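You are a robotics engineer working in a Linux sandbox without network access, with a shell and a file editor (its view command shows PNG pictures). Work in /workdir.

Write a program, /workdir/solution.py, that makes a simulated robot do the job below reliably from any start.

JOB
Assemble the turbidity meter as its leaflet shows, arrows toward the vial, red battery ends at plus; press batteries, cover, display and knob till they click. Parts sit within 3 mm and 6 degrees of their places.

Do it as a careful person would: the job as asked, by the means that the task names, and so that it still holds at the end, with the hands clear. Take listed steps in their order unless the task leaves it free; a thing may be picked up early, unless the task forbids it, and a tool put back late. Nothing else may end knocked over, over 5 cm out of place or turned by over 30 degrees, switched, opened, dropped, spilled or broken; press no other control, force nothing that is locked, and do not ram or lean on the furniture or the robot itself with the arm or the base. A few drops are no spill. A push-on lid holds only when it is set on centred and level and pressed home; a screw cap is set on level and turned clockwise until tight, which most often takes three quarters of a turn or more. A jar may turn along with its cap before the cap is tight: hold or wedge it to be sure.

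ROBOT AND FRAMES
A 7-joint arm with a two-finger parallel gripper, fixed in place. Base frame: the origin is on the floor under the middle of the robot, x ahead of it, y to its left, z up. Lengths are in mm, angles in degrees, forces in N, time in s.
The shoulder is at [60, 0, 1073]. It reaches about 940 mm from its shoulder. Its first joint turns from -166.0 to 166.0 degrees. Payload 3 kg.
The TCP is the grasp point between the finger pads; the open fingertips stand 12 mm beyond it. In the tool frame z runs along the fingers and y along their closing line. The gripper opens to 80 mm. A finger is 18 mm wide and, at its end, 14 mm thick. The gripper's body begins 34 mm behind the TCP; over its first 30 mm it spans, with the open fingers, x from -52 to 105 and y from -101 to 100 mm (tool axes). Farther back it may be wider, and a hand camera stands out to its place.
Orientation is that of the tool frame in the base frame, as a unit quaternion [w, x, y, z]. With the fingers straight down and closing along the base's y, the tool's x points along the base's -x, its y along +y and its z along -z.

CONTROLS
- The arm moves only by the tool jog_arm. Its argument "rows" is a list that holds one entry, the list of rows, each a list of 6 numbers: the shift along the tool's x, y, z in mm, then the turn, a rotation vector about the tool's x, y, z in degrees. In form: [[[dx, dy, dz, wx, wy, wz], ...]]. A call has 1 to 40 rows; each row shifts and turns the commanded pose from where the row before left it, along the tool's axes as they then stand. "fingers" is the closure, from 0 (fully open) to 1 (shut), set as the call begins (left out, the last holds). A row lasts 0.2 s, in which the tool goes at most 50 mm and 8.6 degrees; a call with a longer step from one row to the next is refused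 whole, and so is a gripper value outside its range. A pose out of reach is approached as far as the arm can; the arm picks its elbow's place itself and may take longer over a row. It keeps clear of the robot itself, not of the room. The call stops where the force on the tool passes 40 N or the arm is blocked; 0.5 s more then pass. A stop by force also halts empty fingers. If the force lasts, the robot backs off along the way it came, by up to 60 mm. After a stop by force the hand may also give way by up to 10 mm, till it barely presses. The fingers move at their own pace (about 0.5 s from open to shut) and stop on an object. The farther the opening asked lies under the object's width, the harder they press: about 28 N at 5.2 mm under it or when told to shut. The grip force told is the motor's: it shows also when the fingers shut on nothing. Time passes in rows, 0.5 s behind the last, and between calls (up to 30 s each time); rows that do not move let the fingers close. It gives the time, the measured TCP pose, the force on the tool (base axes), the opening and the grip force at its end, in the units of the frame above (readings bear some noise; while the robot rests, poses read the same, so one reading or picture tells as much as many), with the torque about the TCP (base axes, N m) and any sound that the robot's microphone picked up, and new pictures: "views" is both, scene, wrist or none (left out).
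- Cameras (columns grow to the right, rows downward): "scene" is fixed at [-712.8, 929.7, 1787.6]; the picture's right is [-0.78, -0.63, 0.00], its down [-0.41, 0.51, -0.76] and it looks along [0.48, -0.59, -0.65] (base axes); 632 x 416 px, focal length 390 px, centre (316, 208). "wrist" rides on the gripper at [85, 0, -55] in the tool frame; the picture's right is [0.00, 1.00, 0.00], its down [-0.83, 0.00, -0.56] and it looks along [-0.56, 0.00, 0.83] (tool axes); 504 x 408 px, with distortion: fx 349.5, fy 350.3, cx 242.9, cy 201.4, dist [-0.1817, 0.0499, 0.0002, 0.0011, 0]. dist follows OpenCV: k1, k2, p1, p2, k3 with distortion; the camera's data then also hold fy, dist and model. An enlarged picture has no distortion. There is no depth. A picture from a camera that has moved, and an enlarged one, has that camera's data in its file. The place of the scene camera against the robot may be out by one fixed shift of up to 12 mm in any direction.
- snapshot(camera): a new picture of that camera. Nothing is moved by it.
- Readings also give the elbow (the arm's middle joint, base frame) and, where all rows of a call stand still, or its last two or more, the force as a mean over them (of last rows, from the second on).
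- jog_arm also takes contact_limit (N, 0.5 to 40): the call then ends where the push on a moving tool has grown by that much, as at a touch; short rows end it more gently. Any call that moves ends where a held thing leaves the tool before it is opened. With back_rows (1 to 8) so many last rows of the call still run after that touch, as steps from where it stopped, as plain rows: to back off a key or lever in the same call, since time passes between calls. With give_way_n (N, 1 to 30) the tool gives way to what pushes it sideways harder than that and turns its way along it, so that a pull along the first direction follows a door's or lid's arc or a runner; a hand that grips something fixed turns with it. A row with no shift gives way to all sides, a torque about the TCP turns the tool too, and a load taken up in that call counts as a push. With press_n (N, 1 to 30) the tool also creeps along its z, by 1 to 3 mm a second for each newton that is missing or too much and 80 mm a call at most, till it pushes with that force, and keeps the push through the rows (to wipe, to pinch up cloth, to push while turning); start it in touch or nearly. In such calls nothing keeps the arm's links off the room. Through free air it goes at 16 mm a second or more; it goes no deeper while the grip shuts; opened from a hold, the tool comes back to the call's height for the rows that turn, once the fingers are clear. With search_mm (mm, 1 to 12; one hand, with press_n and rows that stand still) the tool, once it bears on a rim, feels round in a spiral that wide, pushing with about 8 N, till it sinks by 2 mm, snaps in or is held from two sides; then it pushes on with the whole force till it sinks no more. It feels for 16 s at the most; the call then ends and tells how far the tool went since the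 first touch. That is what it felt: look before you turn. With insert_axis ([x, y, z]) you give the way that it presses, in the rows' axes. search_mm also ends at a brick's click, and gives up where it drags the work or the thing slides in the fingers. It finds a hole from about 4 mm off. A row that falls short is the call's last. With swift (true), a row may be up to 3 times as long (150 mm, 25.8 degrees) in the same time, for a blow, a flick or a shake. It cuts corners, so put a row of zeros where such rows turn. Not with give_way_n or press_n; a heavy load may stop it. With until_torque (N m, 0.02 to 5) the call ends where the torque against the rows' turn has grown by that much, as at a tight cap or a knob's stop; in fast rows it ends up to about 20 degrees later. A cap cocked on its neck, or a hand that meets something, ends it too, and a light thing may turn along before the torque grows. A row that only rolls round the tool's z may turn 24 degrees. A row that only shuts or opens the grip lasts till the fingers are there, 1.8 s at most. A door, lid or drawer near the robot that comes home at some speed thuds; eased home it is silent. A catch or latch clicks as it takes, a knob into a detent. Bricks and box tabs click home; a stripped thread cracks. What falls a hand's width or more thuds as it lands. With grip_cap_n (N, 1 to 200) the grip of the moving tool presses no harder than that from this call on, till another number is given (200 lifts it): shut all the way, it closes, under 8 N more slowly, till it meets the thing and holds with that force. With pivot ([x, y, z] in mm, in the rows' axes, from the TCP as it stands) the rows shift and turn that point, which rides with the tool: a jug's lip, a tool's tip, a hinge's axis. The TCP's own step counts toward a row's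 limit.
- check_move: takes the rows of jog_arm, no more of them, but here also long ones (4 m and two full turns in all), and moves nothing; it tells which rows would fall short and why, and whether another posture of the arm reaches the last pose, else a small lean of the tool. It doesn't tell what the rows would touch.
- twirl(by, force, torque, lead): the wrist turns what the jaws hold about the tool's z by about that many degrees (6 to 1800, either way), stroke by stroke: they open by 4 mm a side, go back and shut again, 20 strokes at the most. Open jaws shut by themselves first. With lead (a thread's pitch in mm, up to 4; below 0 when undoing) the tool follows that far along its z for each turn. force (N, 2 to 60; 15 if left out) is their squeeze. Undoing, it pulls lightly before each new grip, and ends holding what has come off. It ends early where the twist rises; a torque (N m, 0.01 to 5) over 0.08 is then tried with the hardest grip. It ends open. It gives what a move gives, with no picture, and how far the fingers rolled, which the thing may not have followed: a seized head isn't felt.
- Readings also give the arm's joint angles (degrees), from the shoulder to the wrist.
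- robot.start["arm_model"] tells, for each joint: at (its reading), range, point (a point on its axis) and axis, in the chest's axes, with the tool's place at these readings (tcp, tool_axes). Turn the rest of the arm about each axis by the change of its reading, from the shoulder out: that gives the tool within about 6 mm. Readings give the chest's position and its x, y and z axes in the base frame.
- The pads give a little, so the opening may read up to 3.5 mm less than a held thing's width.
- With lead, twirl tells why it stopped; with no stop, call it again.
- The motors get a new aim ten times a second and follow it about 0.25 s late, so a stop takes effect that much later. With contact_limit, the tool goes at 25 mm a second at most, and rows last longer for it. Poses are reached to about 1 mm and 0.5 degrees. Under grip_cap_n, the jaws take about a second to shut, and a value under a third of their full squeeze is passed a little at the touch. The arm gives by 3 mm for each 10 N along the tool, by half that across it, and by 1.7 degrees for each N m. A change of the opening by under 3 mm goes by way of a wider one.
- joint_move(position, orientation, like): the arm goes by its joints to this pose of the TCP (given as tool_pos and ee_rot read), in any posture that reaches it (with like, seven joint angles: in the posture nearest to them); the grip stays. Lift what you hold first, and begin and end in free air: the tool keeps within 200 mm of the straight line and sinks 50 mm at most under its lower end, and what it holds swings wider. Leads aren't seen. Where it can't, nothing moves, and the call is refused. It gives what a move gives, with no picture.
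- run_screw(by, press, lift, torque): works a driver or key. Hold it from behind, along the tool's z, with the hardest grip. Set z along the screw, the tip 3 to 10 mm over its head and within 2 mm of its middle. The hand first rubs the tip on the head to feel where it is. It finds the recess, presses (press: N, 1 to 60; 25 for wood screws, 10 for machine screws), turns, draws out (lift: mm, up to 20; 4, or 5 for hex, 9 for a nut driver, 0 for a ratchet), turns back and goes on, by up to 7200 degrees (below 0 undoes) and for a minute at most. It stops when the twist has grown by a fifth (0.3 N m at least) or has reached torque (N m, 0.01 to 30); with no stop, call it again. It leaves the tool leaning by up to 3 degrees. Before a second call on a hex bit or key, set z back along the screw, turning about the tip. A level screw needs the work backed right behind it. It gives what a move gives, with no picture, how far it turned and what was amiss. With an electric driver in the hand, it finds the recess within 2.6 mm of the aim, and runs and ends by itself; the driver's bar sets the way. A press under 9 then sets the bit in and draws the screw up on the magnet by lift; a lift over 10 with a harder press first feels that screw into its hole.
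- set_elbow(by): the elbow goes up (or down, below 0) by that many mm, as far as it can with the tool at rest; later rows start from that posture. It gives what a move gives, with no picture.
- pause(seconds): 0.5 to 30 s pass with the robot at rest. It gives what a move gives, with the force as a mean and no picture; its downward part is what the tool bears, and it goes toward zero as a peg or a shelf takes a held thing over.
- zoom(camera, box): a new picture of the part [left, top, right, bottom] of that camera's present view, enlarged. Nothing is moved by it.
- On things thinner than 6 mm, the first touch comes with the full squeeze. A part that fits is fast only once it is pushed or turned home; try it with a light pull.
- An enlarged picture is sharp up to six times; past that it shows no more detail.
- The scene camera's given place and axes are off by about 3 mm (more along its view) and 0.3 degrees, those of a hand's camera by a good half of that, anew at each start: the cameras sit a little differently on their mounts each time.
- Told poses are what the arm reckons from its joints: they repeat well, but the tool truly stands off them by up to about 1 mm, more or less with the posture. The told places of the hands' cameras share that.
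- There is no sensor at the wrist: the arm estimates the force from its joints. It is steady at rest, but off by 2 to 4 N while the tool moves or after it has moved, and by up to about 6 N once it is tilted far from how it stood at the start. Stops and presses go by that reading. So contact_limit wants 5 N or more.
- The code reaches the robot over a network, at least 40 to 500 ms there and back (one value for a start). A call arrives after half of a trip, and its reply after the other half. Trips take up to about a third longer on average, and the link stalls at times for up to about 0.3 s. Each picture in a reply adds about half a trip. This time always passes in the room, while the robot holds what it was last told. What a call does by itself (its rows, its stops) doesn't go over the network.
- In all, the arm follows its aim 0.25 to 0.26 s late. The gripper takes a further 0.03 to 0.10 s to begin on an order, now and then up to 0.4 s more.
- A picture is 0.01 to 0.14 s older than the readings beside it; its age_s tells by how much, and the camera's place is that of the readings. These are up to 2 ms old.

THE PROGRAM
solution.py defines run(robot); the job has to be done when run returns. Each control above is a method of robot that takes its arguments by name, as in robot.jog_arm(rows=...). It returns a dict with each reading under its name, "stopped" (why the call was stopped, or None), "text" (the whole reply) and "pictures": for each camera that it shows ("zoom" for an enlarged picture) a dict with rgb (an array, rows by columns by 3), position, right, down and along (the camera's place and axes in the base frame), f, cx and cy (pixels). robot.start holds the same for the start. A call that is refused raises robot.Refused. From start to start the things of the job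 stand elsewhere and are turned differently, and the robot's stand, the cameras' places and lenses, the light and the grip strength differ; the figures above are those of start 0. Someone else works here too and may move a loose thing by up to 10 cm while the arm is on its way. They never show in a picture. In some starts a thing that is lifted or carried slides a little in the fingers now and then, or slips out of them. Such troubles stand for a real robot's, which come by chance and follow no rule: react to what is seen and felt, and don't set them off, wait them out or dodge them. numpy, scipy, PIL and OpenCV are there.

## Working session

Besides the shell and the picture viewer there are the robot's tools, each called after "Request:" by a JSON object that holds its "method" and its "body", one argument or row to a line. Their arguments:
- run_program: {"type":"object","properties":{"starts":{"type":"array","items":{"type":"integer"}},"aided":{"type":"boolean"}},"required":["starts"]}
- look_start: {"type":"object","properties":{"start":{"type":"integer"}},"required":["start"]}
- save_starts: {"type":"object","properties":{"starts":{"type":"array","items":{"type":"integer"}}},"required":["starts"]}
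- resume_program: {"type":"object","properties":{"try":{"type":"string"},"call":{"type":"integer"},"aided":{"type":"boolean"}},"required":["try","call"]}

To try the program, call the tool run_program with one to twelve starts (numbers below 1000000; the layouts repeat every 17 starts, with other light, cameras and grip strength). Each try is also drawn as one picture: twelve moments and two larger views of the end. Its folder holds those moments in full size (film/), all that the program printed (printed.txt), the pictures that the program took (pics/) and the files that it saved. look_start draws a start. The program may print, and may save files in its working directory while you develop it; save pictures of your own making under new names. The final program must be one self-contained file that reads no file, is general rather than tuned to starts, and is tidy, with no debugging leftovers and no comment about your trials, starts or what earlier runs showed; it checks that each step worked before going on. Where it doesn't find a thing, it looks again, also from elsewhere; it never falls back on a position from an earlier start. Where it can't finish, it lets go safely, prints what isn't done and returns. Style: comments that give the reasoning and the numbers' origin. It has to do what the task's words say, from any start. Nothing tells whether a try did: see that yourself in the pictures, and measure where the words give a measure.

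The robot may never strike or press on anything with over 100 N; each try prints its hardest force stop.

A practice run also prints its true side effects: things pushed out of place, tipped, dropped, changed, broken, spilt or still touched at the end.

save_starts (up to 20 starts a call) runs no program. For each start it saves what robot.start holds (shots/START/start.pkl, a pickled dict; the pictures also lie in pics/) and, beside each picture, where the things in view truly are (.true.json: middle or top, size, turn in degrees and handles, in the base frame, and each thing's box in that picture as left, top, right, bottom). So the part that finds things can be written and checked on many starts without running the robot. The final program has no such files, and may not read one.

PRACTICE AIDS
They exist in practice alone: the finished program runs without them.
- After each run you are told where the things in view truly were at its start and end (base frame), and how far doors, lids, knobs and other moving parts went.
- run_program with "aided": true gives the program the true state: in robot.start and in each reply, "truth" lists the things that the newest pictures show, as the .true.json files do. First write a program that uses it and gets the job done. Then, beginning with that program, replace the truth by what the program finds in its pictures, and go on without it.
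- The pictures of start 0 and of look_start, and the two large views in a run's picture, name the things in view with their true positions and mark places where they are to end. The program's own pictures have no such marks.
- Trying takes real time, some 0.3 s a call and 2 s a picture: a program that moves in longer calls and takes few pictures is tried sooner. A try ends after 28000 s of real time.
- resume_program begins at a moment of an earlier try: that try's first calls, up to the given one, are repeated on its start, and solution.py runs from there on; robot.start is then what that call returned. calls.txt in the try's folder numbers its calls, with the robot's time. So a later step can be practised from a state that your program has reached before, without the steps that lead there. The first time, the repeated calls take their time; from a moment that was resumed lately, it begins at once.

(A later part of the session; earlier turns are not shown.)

Request:
{"method": "run_program", "body": {
  "starts": [200,201,202,203,204,205,206,207,208,209,210,211]
}}

```text
start 200: the program ran to its end; ended at 1098 s after 1197 calls; force stops 0; side effects: none; picture: runs/024_start200/film.png
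truly, at the start (base frame, mm): lamp block middle [836.0, 209.0, 758.0], turned -16.0 degrees; sensor block middle [737.0, 124.0, 758.0], turned -61.0 degrees; sensor block middle [654.0, 234.0, 758.0], turned 61.0 degrees; lens block middle [654.0, 50.0, 758.0], turned -167.0 degrees; sealed sample vial middle [798.0, -202.0, 769.0], turned 147.0 degrees; light hood middle [789.0, -295.0, 762.0], turned -34.0 degrees; green battery middle [689.0, -349.0, 747.0], turned -174.0 degrees; green battery middle [719.0, -220.0, 747.0], turned -107.0 degrees; battery cover middle [651.0, -67.0, 747.0], turned -169.0 degrees; display module middle [762.0, 182.0, 747.0], turned -55.0 degrees; zero knob middle [663.0, 174.0, 748.0], turned 17.0 degrees
truly, at the end (base frame, mm): lamp block middle [755.0, 49.0, 766.0], turned -90.0 degrees; sensor block middle [755.0, -39.0, 766.0], turned 90.0 degrees; sensor block middle [792.0, -3.0, 766.0], turned 180.0 degrees; sealed sample vial middle [755.0, -2.0, 774.0], turned 145.0 degrees; light hood middle [868.0, -330.0, 762.0], turned -35.0 degrees; battery cover middle [769.0, -106.0, 773.0], turned -90.0 degrees; display module middle [797.0, 40.0, 773.0], turned -90.0 degrees; battery rest middle [684.0, -285.0, 743.0], turned -90.0 degrees; leaflet middle [940.0, -59.0, 873.0], turned -91.0 degrees
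hood: the hood has moved; looking again.
hood: no grip on the hood is clear; looking again.
hood: no grip on the hood is clear; looking again.
hood: no grip on the hood is clear; looking again.
hood: no grip on the hood is clear; looking again.
hood: no grip on the hood is clear; looking again.
hood: no grip on the hood is clear; looking again.
hood: no grip on the hood is clear; looking again.
hood: no grip on the hood is clear; looking again.
hood: no grip on the hood is clear; looking again.
hood: no grip on the hood is clear; looking again.
hood: no grip on the hood is clear; looking again.
Not done: hood, because no grip on the hood is clear.

start 201: the program ran to its end; ended at 477 s after 295 calls; force stops 0; side effects: none; picture: runs/024_start201/film.png
truly, at the start (base frame, mm): lamp block middle [382.0, 446.0, 758.0], turned -100.0 degrees; sensor block middle [258.0, 601.0, 758.0], turned 19.0 degrees; sensor block middle [296.0, 743.0, 758.0], turned 127.0 degrees; lens block middle [330.0, 807.0, 758.0], turned 157.0 degrees; sealed sample vial middle [610.0, 461.0, 769.0], turned -55.0 degrees; light hood middle [560.0, 409.0, 762.0], turned 79.0 degrees; green battery middle [646.0, 394.0, 747.0], turned -157.0 degrees; green battery middle [672.0, 318.0, 747.0], turned 9.0 degrees; battery cover middle [469.0, 353.0, 747.0], turned 52.0 degrees; display module middle [216.0, 649.0, 747.0], turned -152.0 degrees; battery rest middle [579.0, 317.0, 743.0], turned -45.0 degrees
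truly, at the end (base frame, mm): lamp block middle [392.0, 605.0, 766.0], turned -45.0 degrees; sensor block middle [456.0, 594.0, 766.0], turned -135.0 degrees; sensor block middle [455.0, 542.0, 766.0], turned 135.0 degrees; lens block middle [410.0, 587.0, 766.0], turned 135.0 degrees; light hood middle [429.0, 568.0, 788.0], turned 77.0 degrees; battery cover middle [513.0, 504.0, 773.0], turned 135.0 degrees; display module middle [429.0, 627.0, 773.0], turned -45.0 degrees; zero knob middle [491.0, 564.0, 774.0], turned 56.0 degrees; leaflet middle [577.0, 687.0, 873.0], turned -44.0 degrees; battery rest middle [579.0, 317.0, 743.0], turned -45.0 degrees
The meter is assembled.

start 202: the program ran to its end; ended at 451 s after 264 calls; force stops 0; side effects: none; picture: runs/024_start202/film.png
truly, at the start (base frame, mm): lamp block middle [290.0, 461.0, 758.0], turned -35.0 degrees; sensor block middle [359.0, 597.0, 758.0], turned 75.0 degrees; sensor block middle [162.0, 630.0, 758.0], turned -77.0 degrees; lens block middle [262.0, 572.0, 758.0], turned -161.0 degrees; sealed sample vial middle [582.0, 320.0, 769.0], turned 13.0 degrees; light hood middle [475.0, 267.0, 762.0], turned 6.0 degrees; green battery middle [722.0, 307.0, 747.0], turned 129.0 degrees; green battery middle [603.0, 379.0, 747.0], turned -70.0 degrees; battery cover middle [378.0, 423.0, 747.0], turned -64.0 degrees; display module middle [271.0, 684.0, 747.0], turned 86.0 degrees; zero knob middle [303.0, 632.0, 748.0], turned -97.0 degrees; battery rest middle [579.0, 247.0, 743.0], turned -45.0 degrees
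truly, at the end (base frame, mm): lamp block middle [392.0, 534.0, 766.0], turned -45.0 degrees; sensor block middle [455.0, 471.0, 766.0], turned 135.0 degrees; sensor block middle [455.0, 523.0, 766.0], turned -135.0 degrees; lens block middle [410.0, 516.0, 766.0], turned 135.0 degrees; light hood middle [430.0, 497.0, 788.0], turned 9.0 degrees; battery cover middle [513.0, 434.0, 773.0], turned -45.0 degrees; display module middle [429.0, 557.0, 773.0], turned -45.0 degrees; zero knob middle [491.0, 494.0, 774.0], turned -95.0 degrees; leaflet middle [605.0, 594.0, 873.0], turned -45.0 degrees; battery rest middle [579.0, 247.0, 743.0], turned -45.0 degrees
The meter is assembled.

start 203: the program ran to its end; ended at 635 s after 349 calls; force stops 0; side effects: none; picture: runs/024_start203/film.png
truly, at the start (base frame, mm): lamp block middle [259.0, 656.0, 758.0], turned -155.0 degrees; sensor block middle [346.0, 723.0, 758.0], turned 111.0 degrees; sensor block middle [312.0, 549.0, 758.0], turned -45.0 degrees; lens block middle [292.0, 487.0, 758.0], turned 128.0 degrees; sealed sample vial middle [597.0, 323.0, 769.0], turned -46.0 degrees; light hood middle [388.0, 287.0, 762.0], turned 160.0 degrees; green battery middle [663.0, 230.0, 747.0], turned -170.0 degrees; green battery middle [511.0, 228.0, 747.0], turned -153.0 degrees; battery cover middle [493.0, 302.0, 747.0], turned 146.0 degrees; display module middle [251.0, 570.0, 747.0], turned -32.0 degrees; zero knob middle [547.0, 377.0, 748.0], turned 167.0 degrees; battery rest middle [544.0, 211.0, 743.0], turned -45.0 degrees; leaflet middle [555.0, 569.0, 873.0], turned -45.0 degrees
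truly, at the end (base frame, mm): lamp block middle [357.0, 498.0, 766.0], turned -45.0 degrees; sensor block middle [420.0, 436.0, 766.0], turned 135.0 degrees; sensor block middle [420.0, 488.0, 766.0], turned -135.0 degrees; lens block middle [375.0, 481.0, 766.0], turned 135.0 degrees; light hood middle [393.0, 461.0, 788.0], turned 161.0 degrees; battery cover middle [477.0, 398.0, 773.0], turned 135.0 degrees; display module middle [394.0, 521.0, 773.0], turned -45.0 degrees; zero knob middle [455.0, 458.0, 774.0], turned 169.0 degrees; leaflet middle [555.0, 569.0, 873.0], turned -45.0 degrees; battery rest middle [544.0, 211.0, 743.0], turned -45.0 degrees
The meter is assembled.

start 204: the program ran to its end; ended at 547 s after 341 calls; force stops 0; side effects: none; picture: runs/024_start204/film.png
truly, at the start (base frame, mm): lamp block middle [658.0, 381.0, 758.0], turned -95.0 degrees; sensor block middle [367.0, 663.0, 758.0], turned -179.0 degrees; sensor block middle [422.0, 552.0, 758.0], turned -129.0 degrees; lens block middle [311.0, 573.0, 758.0], turned 133.0 degrees; sealed sample vial middle [720.0, 396.0, 769.0], turned -54.0 degrees; light hood middle [710.0, 195.0, 762.0], turned 179.0 degrees; green battery middle [733.0, 330.0, 747.0], turned 97.0 degrees; green battery middle [752.0, 277.0, 747.0], turned 35.0 degrees; battery cover middle [608.0, 324.0, 747.0], turned 28.0 degrees; display module middle [427.0, 725.0, 747.0], turned -156.0 degrees; zero knob middle [530.0, 391.0, 748.0], turned -82.0 degrees
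truly, at the end (base frame, mm): lamp block middle [499.0, 569.0, 766.0], turned -45.0 degrees; sensor block middle [561.0, 506.0, 766.0], turned 135.0 degrees; sensor block middle [561.0, 559.0, 766.0], turned -135.0 degrees; lens block middle [516.0, 551.0, 766.0], turned 135.0 degrees; light hood middle [536.0, 533.0, 788.0], turned -172.0 degrees; battery cover middle [619.0, 469.0, 773.0], turned -45.0 degrees; display module middle [535.0, 592.0, 773.0], turned -45.0 degrees; zero knob middle [597.0, 529.0, 774.0], turned -80.0 degrees; leaflet middle [704.0, 604.0, 873.0], turned -46.0 degrees; battery rest middle [685.0, 282.0, 743.0], turned -45.0 degrees
vial: the vial is not in the fingers; looking again.
hood: the hood is not where it was; looking again.
The meter is assembled.

start 205: the program ran to its end; ended at 459 s after 279 calls; force stops 0; side effects: none; picture: runs/024_start205/film.png
truly, at the start (base frame, mm): lamp block middle [188.0, 491.0, 758.0], turned 68.0 degrees; sensor block middle [317.0, 585.0, 758.0], turned 159.0 degrees; sensor block middle [145.0, 517.0, 758.0], turned 12.0 degrees; lens block middle [214.0, 687.0, 758.0], turned 11.0 degrees; sealed sample vial middle [521.0, 331.0, 769.0], turned -155.0 degrees; light hood middle [644.0, 340.0, 762.0], turned 125.0 degrees; green battery middle [469.0, 197.0, 747.0], turned 118.0 degrees; green battery middle [550.0, 197.0, 747.0], turned 15.0 degrees; battery cover middle [419.0, 305.0, 747.0], turned -88.0 degrees; display module middle [291.0, 430.0, 747.0], turned -41.0 degrees; zero knob middle [321.0, 366.0, 748.0], turned -20.0 degrees; leaflet middle [518.0, 604.0, 873.0], turned -44.0 degrees
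truly, at the end (base frame, mm): lamp block middle [322.0, 534.0, 766.0], turned -45.0 degrees; sensor block middle [385.0, 523.0, 766.0], turned -135.0 degrees; sensor block middle [385.0, 471.0, 766.0], turned 135.0 degrees; lens block middle [339.0, 516.0, 766.0], turned -45.0 degrees; light hood middle [358.0, 498.0, 788.0], turned 128.0 degrees; battery cover middle [442.0, 433.0, 773.0], turned -45.0 degrees; display module middle [359.0, 556.0, 773.0], turned -45.0 degrees; zero knob middle [420.0, 494.0, 774.0], turned -21.0 degrees; leaflet middle [518.0, 604.0, 873.0], turned -44.0 degrees; battery rest middle [508.0, 247.0, 743.0], turned -45.0 degrees
The meter is assembled.

start 206: the program ran to its end; ended at 470 s after 298 calls; force stops 0; side effects: none; picture: runs/024_start206/film.png
truly, at the start (base frame, mm): lamp block middle [460.0, 451.0, 758.0], turned 43.0 degrees; sensor block middle [226.0, 763.0, 758.0], turned -24.0 degrees; sensor block middle [324.0, 468.0, 758.0], turned -171.0 degrees; lens block middle [279.0, 651.0, 758.0], turned 59.0 degrees; sealed sample vial middle [496.0, 416.0, 769.0], turned -97.0 degrees; light hood middle [612.0, 378.0, 762.0], turned -116.0 degrees; green battery middle [556.0, 265.0, 747.0], turned 51.0 degrees; green battery middle [421.0, 333.0, 747.0], turned 61.0 degrees; battery cover middle [386.0, 401.0, 747.0], turned -41.0 degrees; display module middle [250.0, 708.0, 747.0], turned 134.0 degrees; zero knob middle [124.0, 639.0, 748.0], turned 50.0 degrees
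truly, at the end (base frame, mm): lamp block middle [322.0, 604.0, 766.0], turned -45.0 degrees; sensor block middle [385.0, 542.0, 766.0], turned 135.0 degrees; sensor block middle [384.0, 594.0, 766.0], turned -135.0 degrees; lens block middle [339.0, 588.0, 766.0], turned 135.0 degrees; light hood middle [358.0, 569.0, 788.0], turned -116.0 degrees; battery cover middle [442.0, 504.0, 773.0], turned -45.0 degrees; display module middle [358.0, 627.0, 773.0], turned -45.0 degrees; zero knob middle [420.0, 564.0, 774.0], turned 55.0 degrees; leaflet middle [526.0, 667.0, 873.0], turned -44.0 degrees; battery rest middle [502.0, 310.0, 743.0], turned -41.0 degrees
The meter is assembled.

start 207: the program ran to its end; ended at 438 s after 276 calls; force stops 0; side effects: none; picture: runs/024_start207/film.png
truly, at the start (base frame, mm): lamp block middle [696.0, 328.0, 758.0], turned 37.0 degrees; sensor block middle [706.0, 137.0, 758.0], turned -125.0 degrees; sensor block middle [628.0, 280.0, 758.0], turned -16.0 degrees; lens block middle [666.0, -54.0, 758.0], turned -102.0 degrees; sealed sample vial middle [810.0, -122.0, 769.0], turned -125.0 degrees; light hood middle [648.0, 93.0, 762.0], turned -2.0 degrees; green battery middle [633.0, -312.0, 747.0], turned -3.0 degrees; battery cover middle [711.0, -165.0, 747.0], turned -3.0 degrees; display module middle [646.0, 168.0, 747.0], turned -28.0 degrees; zero knob middle [779.0, 127.0, 748.0], turned 116.0 degrees
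truly, at the end (base frame, mm): lamp block middle [755.0, 100.0, 766.0], turned -90.0 degrees; sensor block middle [755.0, 11.0, 766.0], turned 90.0 degrees; sensor block middle [792.0, 48.0, 766.0], turned 179.0 degrees; lens block middle [755.0, 74.0, 766.0], turned -90.0 degrees; light hood middle [755.0, 49.0, 788.0], turned 0.0 degrees; battery cover middle [769.0, -56.0, 773.0], turned -90.0 degrees; display module middle [797.0, 90.0, 773.0], turned -90.0 degrees; zero knob middle [796.0, 2.0, 774.0], turned 114.0 degrees; leaflet middle [941.0, -4.0, 873.0], turned -90.0 degrees; battery rest middle [684.0, -235.0, 743.0], turned -90.0 degrees
The meter is assembled.

start 208: the program ran to its end; ended at 460 s after 289 calls; force stops 0; side effects: none; picture: runs/024_start208/film.png
truly, at the start (base frame, mm): lamp block middle [307.0, 546.0, 758.0], turned -80.0 degrees; sensor block middle [320.0, 600.0, 758.0], turned -142.0 degrees; sensor block middle [217.0, 725.0, 758.0], turned 145.0 degrees; lens block middle [283.0, 789.0, 758.0], turned 141.0 degrees; sealed sample vial middle [533.0, 416.0, 769.0], turned -137.0 degrees; light hood middle [419.0, 455.0, 762.0], turned -81.0 degrees; green battery middle [710.0, 327.0, 747.0], turned 48.0 degrees; green battery middle [450.0, 370.0, 747.0], turned -69.0 degrees; battery cover middle [635.0, 405.0, 747.0], turned -13.0 degrees; display module middle [293.0, 648.0, 747.0], turned 41.0 degrees; zero knob middle [347.0, 679.0, 748.0], turned 27.0 degrees
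truly, at the end (base frame, mm): lamp block middle [392.0, 605.0, 766.0], turned -44.0 degrees; sensor block middle [455.0, 594.0, 766.0], turned -135.0 degrees; sensor block middle [456.0, 542.0, 766.0], turned 135.0 degrees; lens block middle [410.0, 587.0, 766.0], turned 135.0 degrees; light hood middle [430.0, 568.0, 788.0], turned -82.0 degrees; battery cover middle [513.0, 504.0, 773.0], turned 135.0 degrees; display module middle [429.0, 627.0, 773.0], turned -45.0 degrees; zero knob middle [491.0, 564.0, 774.0], turned 33.0 degrees; leaflet middle [590.0, 675.0, 873.0], turned -45.0 degrees; battery rest middle [579.0, 318.0, 743.0], turned -45.0 degrees
The meter is assembled.

start 209: the program ran to its end; ended at 490 s after 299 calls; force stops 0; side effects: none; picture: runs/024_start209/film.png
truly, at the start (base frame, mm): lamp block middle [293.0, 720.0, 758.0], turned -138.0 degrees; sensor block middle [337.0, 629.0, 758.0], turned 120.0 degrees; sensor block middle [390.0, 473.0, 758.0], turned 114.0 degrees; lens block middle [297.0, 516.0, 758.0], turned 108.0 degrees; sealed sample vial middle [590.0, 458.0, 769.0], turned -31.0 degrees; light hood middle [667.0, 312.0, 762.0], turned 5.0 degrees; green battery middle [653.0, 403.0, 747.0], turned 67.0 degrees; green battery middle [602.0, 251.0, 747.0], turned 153.0 degrees; battery cover middle [505.0, 394.0, 747.0], turned -173.0 degrees; display module middle [312.0, 796.0, 747.0], turned 61.0 degrees; battery rest middle [579.0, 318.0, 743.0], turned -45.0 degrees
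truly, at the end (base frame, mm): lamp block middle [393.0, 605.0, 766.0], turned -45.0 degrees; sensor block middle [455.0, 541.0, 766.0], turned 135.0 degrees; sensor block middle [455.0, 594.0, 766.0], turned -135.0 degrees; lens block middle [410.0, 586.0, 766.0], turned 135.0 degrees; light hood middle [429.0, 569.0, 788.0], turned 7.0 degrees; battery cover middle [513.0, 504.0, 773.0], turned 135.0 degrees; display module middle [429.0, 627.0, 773.0], turned -45.0 degrees; zero knob middle [491.0, 564.0, 774.0], turned -31.0 degrees; leaflet middle [586.0, 672.0, 873.0], turned -45.0 degrees; battery rest middle [579.0, 318.0, 743.0], turned -45.0 degrees
The meter is assembled.

start 210: the program ran to its end; ended at 612 s after 390 calls; force stops 0; side effects: none; picture: runs/024_start210/film.png
truly, at the start (base frame, mm): lamp block middle [694.0, 239.0, 758.0], turned -2.0 degrees; sensor block middle [624.0, 139.0, 758.0], turned -105.0 degrees; sensor block middle [748.0, 398.0, 758.0], turned 105.0 degrees; lens block middle [753.0, 262.0, 758.0], turned 39.0 degrees; sealed sample vial middle [786.0, -92.0, 769.0], turned 164.0 degrees; light hood middle [818.0, -169.0, 762.0], turned -40.0 degrees; battery cover middle [646.0, 7.0, 747.0], turned -95.0 degrees; display module middle [726.0, -68.0, 747.0], turned 174.0 degrees; zero knob middle [778.0, -13.0, 748.0], turned 23.0 degrees
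truly, at the end (base frame, mm): lamp block middle [755.0, 200.0, 766.0], turned -90.0 degrees; sensor block middle [792.0, 147.0, 766.0], turned 179.0 degrees; sensor block middle [755.0, 111.0, 766.0], turned 89.0 degrees; lens block middle [755.0, 175.0, 766.0], turned 90.0 degrees; light hood middle [756.0, 147.0, 788.0], turned -41.0 degrees; battery cover middle [769.0, 44.0, 773.0], turned -90.0 degrees; display module middle [797.0, 190.0, 773.0], turned -90.0 degrees; zero knob middle [796.0, 102.0, 774.0], turned 6.0 degrees; leaflet middle [928.0, 183.0, 873.0], turned -90.0 degrees; battery rest middle [684.0, -135.0, 743.0], turned -90.0 degrees
knob: the knob has moved; looking again.
knob: the knob has moved; looking again.
The meter is assembled.

start 211: the program ran to its end; ended at 606 s after 307 calls; force stops 0; side effects: none; picture: runs/024_start211/film.png
truly, at the start (base frame, mm): lamp block middle [342.0, 582.0, 758.0], turned 175.0 degrees; sensor block middle [247.0, 571.0, 758.0], turned 155.0 degrees; sensor block middle [253.0, 693.0, 758.0], turned -161.0 degrees; lens block middle [327.0, 486.0, 758.0], turned -124.0 degrees; sealed sample vial middle [587.0, 390.0, 769.0], turned -163.0 degrees; light hood middle [786.0, 415.0, 762.0], turned -89.0 degrees; green battery middle [629.0, 233.0, 747.0], turned 3.0 degrees; green battery middle [540.0, 271.0, 747.0], turned -157.0 degrees; battery cover middle [497.0, 370.0, 747.0], turned 64.0 degrees; display module middle [404.0, 463.0, 747.0], turned 8.0 degrees; zero knob middle [762.0, 468.0, 748.0], turned -155.0 degrees
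truly, at the end (base frame, mm): lamp block middle [427.0, 569.0, 766.0], turned -45.0 degrees; sensor block middle [491.0, 558.0, 766.0], turned -136.0 degrees; sensor block middle [491.0, 506.0, 766.0], turned 135.0 degrees; light hood middle [464.0, 533.0, 788.0], turned -80.0 degrees; battery cover middle [548.0, 469.0, 773.0], turned 135.0 degrees; display module middle [464.0, 592.0, 773.0], turned -45.0 degrees; zero knob middle [526.0, 529.0, 774.0], turned -155.0 degrees; leaflet middle [595.0, 665.0, 873.0], turned -46.0 degrees; battery rest middle [617.0, 312.0, 743.0], turned -55.0 degrees
The meter is assembled.
```

```bash
cd /workdir; cmp solution.py dev/final_a.py && echo same; wc -l src/*.py; ls runs | tail -20; ls runs/024_start200; cat runs/024_start200/printed.txt | head -40
```

```text
same
  158 src/10_geometry.py
  121 src/20_models.py
  135 src/30_view.py
  117 src/40_meter.py
  502 src/50_parts.py
  166 src/60_arm.py
  194 src/70_plan.py
  583 src/80_job.py
 1976 total
022_start129
022_start130
022_start131
023_start126
023_start130
023_start131
023_start132
023_start133
024_start200
024_start201
024_start202
024_start203
024_start204
024_start205
024_start206
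024_start207
024_start208
024_start209
024_start210
024_start211
calls.txt
film
film.png
pics
printed.txt
solution.py
hood: the hood has moved; looking again.
hood: no grip on the hood is clear; looking again.
hood: no grip on the hood is clear; looking again.
hood: no grip on the hood is clear; looking again.
hood: no grip on the hood is clear; looking again.
hood: no grip on the hood is clear; looking again.
hood: no grip on the hood is clear; looking again.
hood: no grip on the hood is clear; looking again.
hood: no grip on the hood is clear; looking again.
hood: no grip on the hood is clear; looking again.
hood: no grip on the hood is clear; looking again.
hood: no grip on the hood is clear; looking again.
Not done: hood, because no grip on the hood is clear.
```

```bash
cd /workdir; cat src/70_plan.py
```

```text
# ---------------------------------------------------------------------------------------------
# Planning grips and ways
# ---------------------------------------------------------------------------------------------

# The gripper's body, the camera with its bracket, and the wrist, in the tool frame. Each is drawn
# 2 mm larger than it is.
HAND = np.vstack([solid.surface(spacing) for solid, spacing in (
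    (Box((0, 0, -49), (50, 207, 34)), 8), (Box((0, 0, -82), (70, 212, 36)), 12),
    (Box((90, 0, -64), (38, 44, 44)), 8), (Box((52, 0, -76), (60, 44, 32)), 12),
    (Box((-40, 0, -78), (28, 48, 48)), 12), (Box((0, 0, -125), (150, 210, 50)), 20),
    (Cylinder(134, -270, -150), 25))])
FINGER = np.vstack([box.surface(3) for box in (
    Box((0, 7, 2.5), (18, 14, 19)), Box((0, 12, -13.5), (20, 18, 13)), Box((0, 18, -27), (22, 20, 14)))])
FOOT = Box((0, 0, 2 - HOUSING_HEIGHT), (HOUSING[0], HOUSING[1] + 22, 4))
# The housing is pieced together round the bay, so that the fingers can go down to a battery that
# has fallen in askew. They may touch its clips.
BODY = [Box(((x0 + x1) / 2, (y0 + y1) / 2, -HOUSING_HEIGHT / 2), (x1 - x0, y1 - y0, HOUSING_HEIGHT))
        for x0, x1, y0, y1 in ((-106, 41, -48, 48), (93, 106, -48, 48), (41, 93, -48, -31), (41, 93, 31, 48))]
BODY += [FOOT, HEADER, SHAFT]
# The leaflet with its stand, 5 mm larger on all sides for the error of its fit.
LEAFLET_SPACE = Box((0, 95, 150), (430, 200, 360))
LANE = -95.0                    # the y of a way along the front of the meter
AMPLE = 6.0                     # more clearance than this earns a plan nothing


def finger_points(opening):
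    finger = FINGER + [0, opening / 2, 0]
    return np.vstack([finger, finger * [1, -1, 1]])


def hand_points(opening):
    return np.vstack([HAND, finger_points(opening)])


class Space:
    """What the hand must not touch."""

    def __init__(self, meter, leaflet, things):
        self.floor = meter[2, 3] - HOUSING_HEIGHT
        placed = [(solid, meter) for solid in BODY] + [(LEAFLET_SPACE, leaflet)]
        placed += [(solid, thing.where) for thing in things for solid in thing.kind.solids]
        self.solids = [(solid, inverse(where)) for solid, where in placed]
        corners = [apply(where, solid.vertices) for solid, where in placed]
        self.starts = np.array([points.min(axis=0) for points in corners]) - 2 * AMPLE
        self.ends = np.array([points.max(axis=0) for points in corners]) + 2 * AMPLE

    def clearance(self, points):
        """The least distance to anything but the table, up to 12 mm; below 0 within 1.5 mm of it."""
        columns = np.ascontiguousarray(points.T)
        low, high = columns.min(axis=1), columns.max(axis=1)
        if low[2] < self.floor + 1.5:
            return -1.0
        least = 2 * AMPLE
        for i in np.flatnonzero(((self.starts < high) & (self.ends > low)).all(axis=1)):
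            near = points[((columns > self.starts[i, :, None]) & (columns < self.ends[i, :, None])).all(axis=0)]
            solid, back = self.solids[i]
            least = solid.distance(apply(back, near)).min(initial=least)
        return least

    def cost(self, tool, points, most=AMPLE):
        """What it costs to come down to a pose: nothing with ample room, infinity without any."""
        room = min(most, reach_left(tool) - 6, reach_left(raised(tool, 70)) - 6)
        for lift in (0, 25):
            if room >= 1:
                room = min(room, self.clearance(apply(raised(tool, lift), points)))
        return 0.4 * (AMPLE - room) ** 2 if room >= 1 else np.inf


class Grip:
    """A way to grip a thing: the tool's pose on it and the width between the pads."""

    def __init__(self, where, tool, width, cost):
        self.where, self.hold = where, inverse(tool) @ where    # hold: its pose in the tool frame
        self.width, self.cost = width, cost
        self.opening = self.seen = None     # before the grip shuts; the hold as a picture shows it

    def tool(self, where):
        return where @ inverse(self.hold)


class Goal:
    """A pose in which a thing is to end, and the height above it at which it is let go."""

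    def __init__(self, cost, where, drop=0):
        self.cost, self.where, self.drop = cost, where, drop


def grips(thing, nimble):
    """Ways to grip a thing, the cheapest first.

    A plain grip comes straight down on its middle. A nimble one may lean and sit off the middle,
    which holds less surely but reaches farther, fits beside a wall and can stand a thing up.
    """
    kind, middle, found = thing.kind, thing.where[:3, 3], []
    on_end = kind.period == 0 and abs(thing.where[2, 2]) > 0.9
    leans = [(0, 0)]
    if nimble:
        pitches = (*range(-24, 49, 12), 55) if thing.upright else range(-35, 66, 5)
        leans = [(pitch, 0) for pitch in pitches] + list(itertools.product((-24, -12, 0, 12, 24), (-11, 11)))
    surface = np.vstack([solid.surface(2) for solid in kind.solids])
    for spin, column, sign in itertools.product(range(0, 90, 10 if on_end else 90), range(3), (1, -1)):
        where = thing.where @ pose(rotation=turn(z=spin))
        closing = sign * where[:3, column]
        if abs(closing[2]) > 0.4:
            continue
        frame = turn(z=heading(closing) - 90) @ turn(x=math.degrees(math.asin(closing[2])))
        local = (apply(where, surface) - middle) @ frame
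        bottom, top = local[:, 2].min(), local[:, 2].max()
        for pitch, roll in leans:
            rotation = turn(x=roll) @ hand_rotation(0, pitch)
            # How far below the TCP the lowest corner of a fingertip lies.
            dip = -(finger_points(np.ptp(local[:, 1]) + 6) @ rotation[2]).min()
            levels = [top - depth for depth in kind.depths] if thing.upright else [-dip, 4 - dip, 8 - dip]
            for rank, tips in enumerate(sorted({max(level - abs(roll) / 2, bottom + 2) for level in levels})):
                between = local[local[:, 2] > tips]
                low, high = between.min(axis=0), between.max(axis=0)
                width, far = high[1] - low[1], max((high[0] - low[0]) / 2 - 6, 5) * (not thing.upright)
                faces = between[between[:, 1] < low[1] + 0.3], between[between[:, 1] > high[1] - 0.3]
                for offset in {0, 4, -4, far, -far} if nimble else (0,):
                    place = np.array([(low[0] + high[0]) / 2 + offset, (low[1] + high[1]) / 2, tips + dip])
                    least = min(bite((face - place) @ rotation) for face in faces)
                    if least > 2.5 and width + 6 <= FULL_OPENING:
                        cost = (1.6 * rank + 0.1 * abs(pitch) + 0.8 * abs(roll) + 0.5 * abs(offset)
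                                + 8 * (width > 48) + 3 * max(5 - least, 0))
                        found.append(Grip(where, pose(middle + frame @ place, frame @ rotation), width, cost))
    return sorted(found, key=lambda grip: grip.cost)


def bite(points):
    """How far inside the rim of a pad the best of these points lies (tool frame)."""
    return np.minimum(9 - np.abs(points[:, 0]), np.minimum(FINGERTIP - points[:, 2], points[:, 2] + 8)).max()


def plan_moves(thing, space, goals, nimble=False):
    """Yield (cost, grip, goal) for clear ways to take a thing to one of the goals, the best first.

    Testing the room is slow, so a plan is tested only when it is the cheapest one left.
    """
    releases = np.array([raised(goal.where, goal.drop) for goal in goals]).reshape(-1, 4, 4)
    queue, order = [], itertools.count()

    def offer(cost, grip, goal=None, clear=False):
        if cost < np.inf:
            heapq.heappush(queue, (cost, next(order), grip, goal, clear))

    least = min((goal.cost for goal in goals), default=np.inf)
    for grip in grips(thing, nimble):
        offer(grip.cost + least, grip)
    while queue:
        cost, _, grip, goal, clear = heapq.heappop(queue)
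        if clear:
            yield cost, grip, goal
        elif goal is not None:
            put = raised(grip.tool(goal.where), goal.drop)
            offer(cost + space.cost(put, hand_points(grip.width + 6)), grip, goal, True)
        else:
            pick, puts = grip.tool(grip.where), releases @ inverse(grip.hold)
            # The wider the fingers open, the more error they allow, if there is room.
            room, grip.opening = min((space.cost(pick, hand_points(opening), gap), opening) for gap in (6, 3)
                                     for opening in [min(grip.width + 2 * gap, FULL_OPENING)])
            # The fingers have to close level and come from above at the goal too.
            for i in np.flatnonzero((np.abs(puts[:, 2, 1]) < 0.22) & (puts[:, 2, 2] < -0.35) & (room < np.inf)):
                offer(grip.cost + room + goals[i].cost + abs(hand_yaw(puts[i]) - hand_yaw(pick)) / 200,
                      grip, goals[i])


def plan_way(start, end, space, points, meter, carrying):
    """Poses that lead up, across and down to end, as low as is clear; None if there is no way.

    The way across stays above the tallest part, since loose things may have been moved. A part is
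    carried in front of the meter rather than across it, so that it cannot fall into a wrong
    socket. The empty hand goes that way only where the leaflet bars the straight one.
    """
    lowest = min(apply(tool, points)[:, 2].min() - tool[2, 3] for tool in (start, end))
    least = max(space.floor + VIAL.size[2] + 5 - lowest, min(start[2, 3], end[2, 3]))
    first, last = apply(inverse(meter), [start[:3, 3], end[:3, 3]])
    # The knob would fit into the socket in front of its shaft, so it goes in between that and the bay.
    gate = 24 if np.hypot(*last[:2] - SHAFT.centre[:2]) < 10 else last[0]
    corner = np.clip(first[0], min(-135, gate), max(135, gate))
    round_front = [(corner, LANE)] * int(first[1] > LANE + 15) + [(gate, LANE)] * int(last[1] > LANE + 15)
    routes = [[], [((first[0] + last[0]) / 2, LANE)]]
    routes.insert(0 if carrying else 2, round_front)
    for lift, bends in itertools.product((0, 12, 30, 60, 100, 160, 240), routes):
        high = [raised(tool, max(least + lift - tool[2, 3], 0)) for tool in (start, end)]
        lengths = np.cumsum(np.linalg.norm(np.diff([first[:2], *bends, last[:2]], axis=0), axis=1) + 1e-6)
        way = blend(*high, np.r_[0, lengths / lengths[-1]])
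        for tool, bend in zip(way[1:], bends):
            tool[:2, 3] = apply(meter, [*bend, 0])[:2]
        if all(reach_left(tool) > 4 and space.clearance(apply(tool, points)) >= 4
               for a, b in zip(way, way[1:]) for tool in steps_between(a, b, 14, 7)):
            return [*way, end]
    return None
```

```bash
cd /workdir; cat src/60_arm.py
```

```text
# ---------------------------------------------------------------------------------------------
# The arm
# ---------------------------------------------------------------------------------------------

FINGERTIP = 12.0                # beyond the TCP
FULL_OPENING = 80.0
TOUCH = 8.0                     # a push that stands clear of the force estimate's 2 to 4 N of error
POINTING_DOWN = np.diag([-1.0, 1.0, -1.0])
# The last joint allows the hand from -119 to 209 degrees about the upright, counted from the
# heading of the arm with the camera on the robot's side. Its middle is 45.
YAW_MIDDLE, YAW_SPAN = 45.0, 152.0


def hand_rotation(yaw, pitch=0.0):
    """Fingers down and the camera looking along yaw; pitch tips the fingers toward the camera."""
    return turn(z=yaw) @ POINTING_DOWN @ turn(y=pitch)


def flange_of(tool):
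    """The place of the arm's flange, 207 mm behind the TCP, counted from the shoulder."""
    return tool[:3, 3] - 207 * tool[:3, 2] - SHOULDER


def last_joint(tool):
    """How far the last joint has to turn the hand; a sideways lean adds to the yaw or takes from it."""
    return YAW_MIDDLE + wrap(heading(-flange_of(tool) @ tool[:3, :3]) - YAW_MIDDLE)


def hand_yaw(tool):
    """The yaw of a tool pose, unwound into the range that the last joint covers."""
    near = heading(flange_of(tool)) + last_joint(tool)
    return near + wrap(heading(tool[:3, 1]) - 90 - near)


def blend(start, end, shares):
    """Poses on the straight way between two, turning through the last joint's free range."""
    yaws = hand_yaw(start), hand_yaw(end)
    first, last = (turn(z=-yaw) @ tool[:3, :3] for yaw, tool in zip(yaws, (start, end)))
    tilt = turn_vector(first.T @ last)
    return [pose(start[:3, 3] + s * (end[:3, 3] - start[:3, 3]),
                 turn(z=yaws[0] + s * (yaws[1] - yaws[0])) @ first @ turn(*s * tilt)) for s in shares]


def steps_between(start, end, shift, angle):
    """Poses from start to end that lie no more than shift and angle apart."""
    swing = abs(hand_yaw(end) - hand_yaw(start))
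    first, last = (turn(z=-hand_yaw(tool)) @ tool[:3, :3] for tool in (start, end))
    swing += np.linalg.norm(turn_vector(first.T @ last))
    count = math.ceil(max(np.linalg.norm(end[:3, 3] - start[:3, 3]) / shift, swing / angle, 1))
    return blend(start, end, np.arange(1, count + 1) / count)


def reach_left(tool):
    """By how many mm the arm could stretch farther; below 0 the pose is out of reach.

    The wrist lies 88 mm beside the flange and gets 719 mm from the shoulder (the links of the
    arm's model). With the flange nearer than 300 mm the arm folds too tightly.
    """
    flange = flange_of(tool)
    x, y, along = flange @ tool[:3, :3]
    return min(719 - math.hypot(along, math.hypot(x, y) - 88), np.hypot(*flange[:2]) - 300,
               7 + YAW_SPAN - abs(last_joint(tool) - YAW_MIDDLE))


def rows_for(chain):
    """The rows of jog_arm that lead from the first pose through the others."""
    steps = [inverse(a) @ b for a, b in zip(chain, chain[1:])]
    return [[[float(v) for v in (*step[:3, 3], *turn_vector(step[:3, :3]))] for step in steps]]


class Setback(Exception):
    """A try went wrong in a way that a new look and another try may mend."""


class Arm:
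    """Moves the tool to poses and takes pictures with the hand camera."""

    def __init__(self, robot):
        self.robot, self.clicks = robot, 0
        self.note(robot.start)
        self.aim = self.tool            # the commanded pose, from which the rows count
        self.lens = robot.start["pictures"]["wrist"]
        self.mount = Mount([self.tool], [told_pose(self.lens)])

    def call(self, control, **arguments):
        try:
            return getattr(self.robot, control)(**arguments)
        except self.robot.Refused as refusal:
            raise Setback(f"the robot refused {control} ({refusal})") from refusal

    def note(self, reply):
        w, x, y, z = reply["ee_rot"]
        self.tool = pose(reply["tool_pos"], Rotation.from_quat([x, y, z, w]).as_matrix())
        self.opening, self.joints = reply["opening"], reply["joint angles"]
        self.clicks += any(word in str(reply.get("heard")) for word in ("snap", "click"))

    def is_at(self, target, shift, angle):
        return is_near(self.tool, target, shift, angle)

    def jog(self, poses, **options):
        """One call through closely spaced poses; False if the arm was stopped or fell short."""
        reply = self.call("jog_arm", rows=rows_for([self.aim, *poses]), **options)
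        self.note(reply)
        if reply["stopped"] or "press_n" in options or not self.is_at(poses[-1], 6, 3):
            self.aim = self.tool
            return False
        # The joints stick by some tenths of a mm at random, so the reading corrects the aim in part.
        error = inverse(poses[-1]) @ self.tool
        self.aim = poses[-1] @ pose(0.4 * error[:3, 3], turn(*0.4 * turn_vector(error[:3, :3])))
        return True

    def go(self, *targets, pace=35.0, rest=1, **options):
        """Go straight from target to target, by pace mm in each row."""
        chain = (self.aim, *targets)
        poses = [p for a, b in zip(chain, chain[1:]) for p in steps_between(a, b, pace, 7.0)]
        poses += [poses[-1]] * rest
        return all(self.jog(poses[first:first + 40], **options) for first in range(0, len(poses), 40))

    def line_up(self, target, point, within):
        """Go to a pose and correct till a point of the tool is this near its place, seen from above."""
        for _ in range(4):
            if not self.go(target, pace=8, contact_limit=TOUCH):
                return False
            if np.hypot(*(apply(self.tool, point) - apply(target, point))[:2]) < within:
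                break
        return True

    def feel(self, force):
        """Push straight down, feeling round on a rim till the held part sinks in."""
        down = [float(v) for v in self.aim[:3, :3].T @ -UP]
        self.jog([self.aim] * 3, press_n=force, search_mm=3.5, insert_axis=down)

    def lift_elbow(self):
        """Undo the sideways drift of the elbow, which would in time run a joint to its end."""
        if abs(self.joints[2]) > 20:
            self.note(self.call("set_elbow", by=300))
            self.aim = self.tool

    def can_follow(self, *targets):
        chain = (self.aim, *targets)
        poses = [p for a, b in zip(chain, chain[1:]) for p in steps_between(a, b, 150, 60)]
        return "would fall short" not in self.call("check_move", rows=rows_for([self.aim, *poses]))

    def set_opening(self, width):
        closure = float(np.clip(1 - width / FULL_OPENING, 0, 1))
        self.note(self.call("jog_arm", rows=[[[0.0] * 6] * 3], fingers=closure))

    def camera_pose(self, position, yaw, pitch):
        """The tool pose that puts the camera at a position."""
        rotation = hand_rotation(yaw, pitch)
        return pose(position - rotation @ CAMERA_PLACE, rotation)

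    def snapshot(self):
        return View(self.call("snapshot", camera="wrist")["pictures"]["wrist"], self.mount, self.opening)

    def zoom(self, points, margin=0.1):
        """An enlarged picture that holds these points, as far as the camera sees them."""
        whole = View(self.lens, self.mount, self.opening)
        size = np.array([whole.width, whole.height])
        pixels = np.clip(whole.project(points, self.mount.camera(self.tool)), 0, size)
        low, high = pixels.min(axis=0), pixels.max(axis=0)
        box = size * np.clip(((high - low) / size).max() * (1 + 2 * margin), 1 / 6, 1)
        corner = np.clip((low + high - box) / 2, 0, size - box)
        reply = self.call("zoom", camera="wrist", box=[int(v) for v in (*corner, *(corner + box))])
        return View(reply["pictures"]["zoom"], self.mount, self.opening)
```

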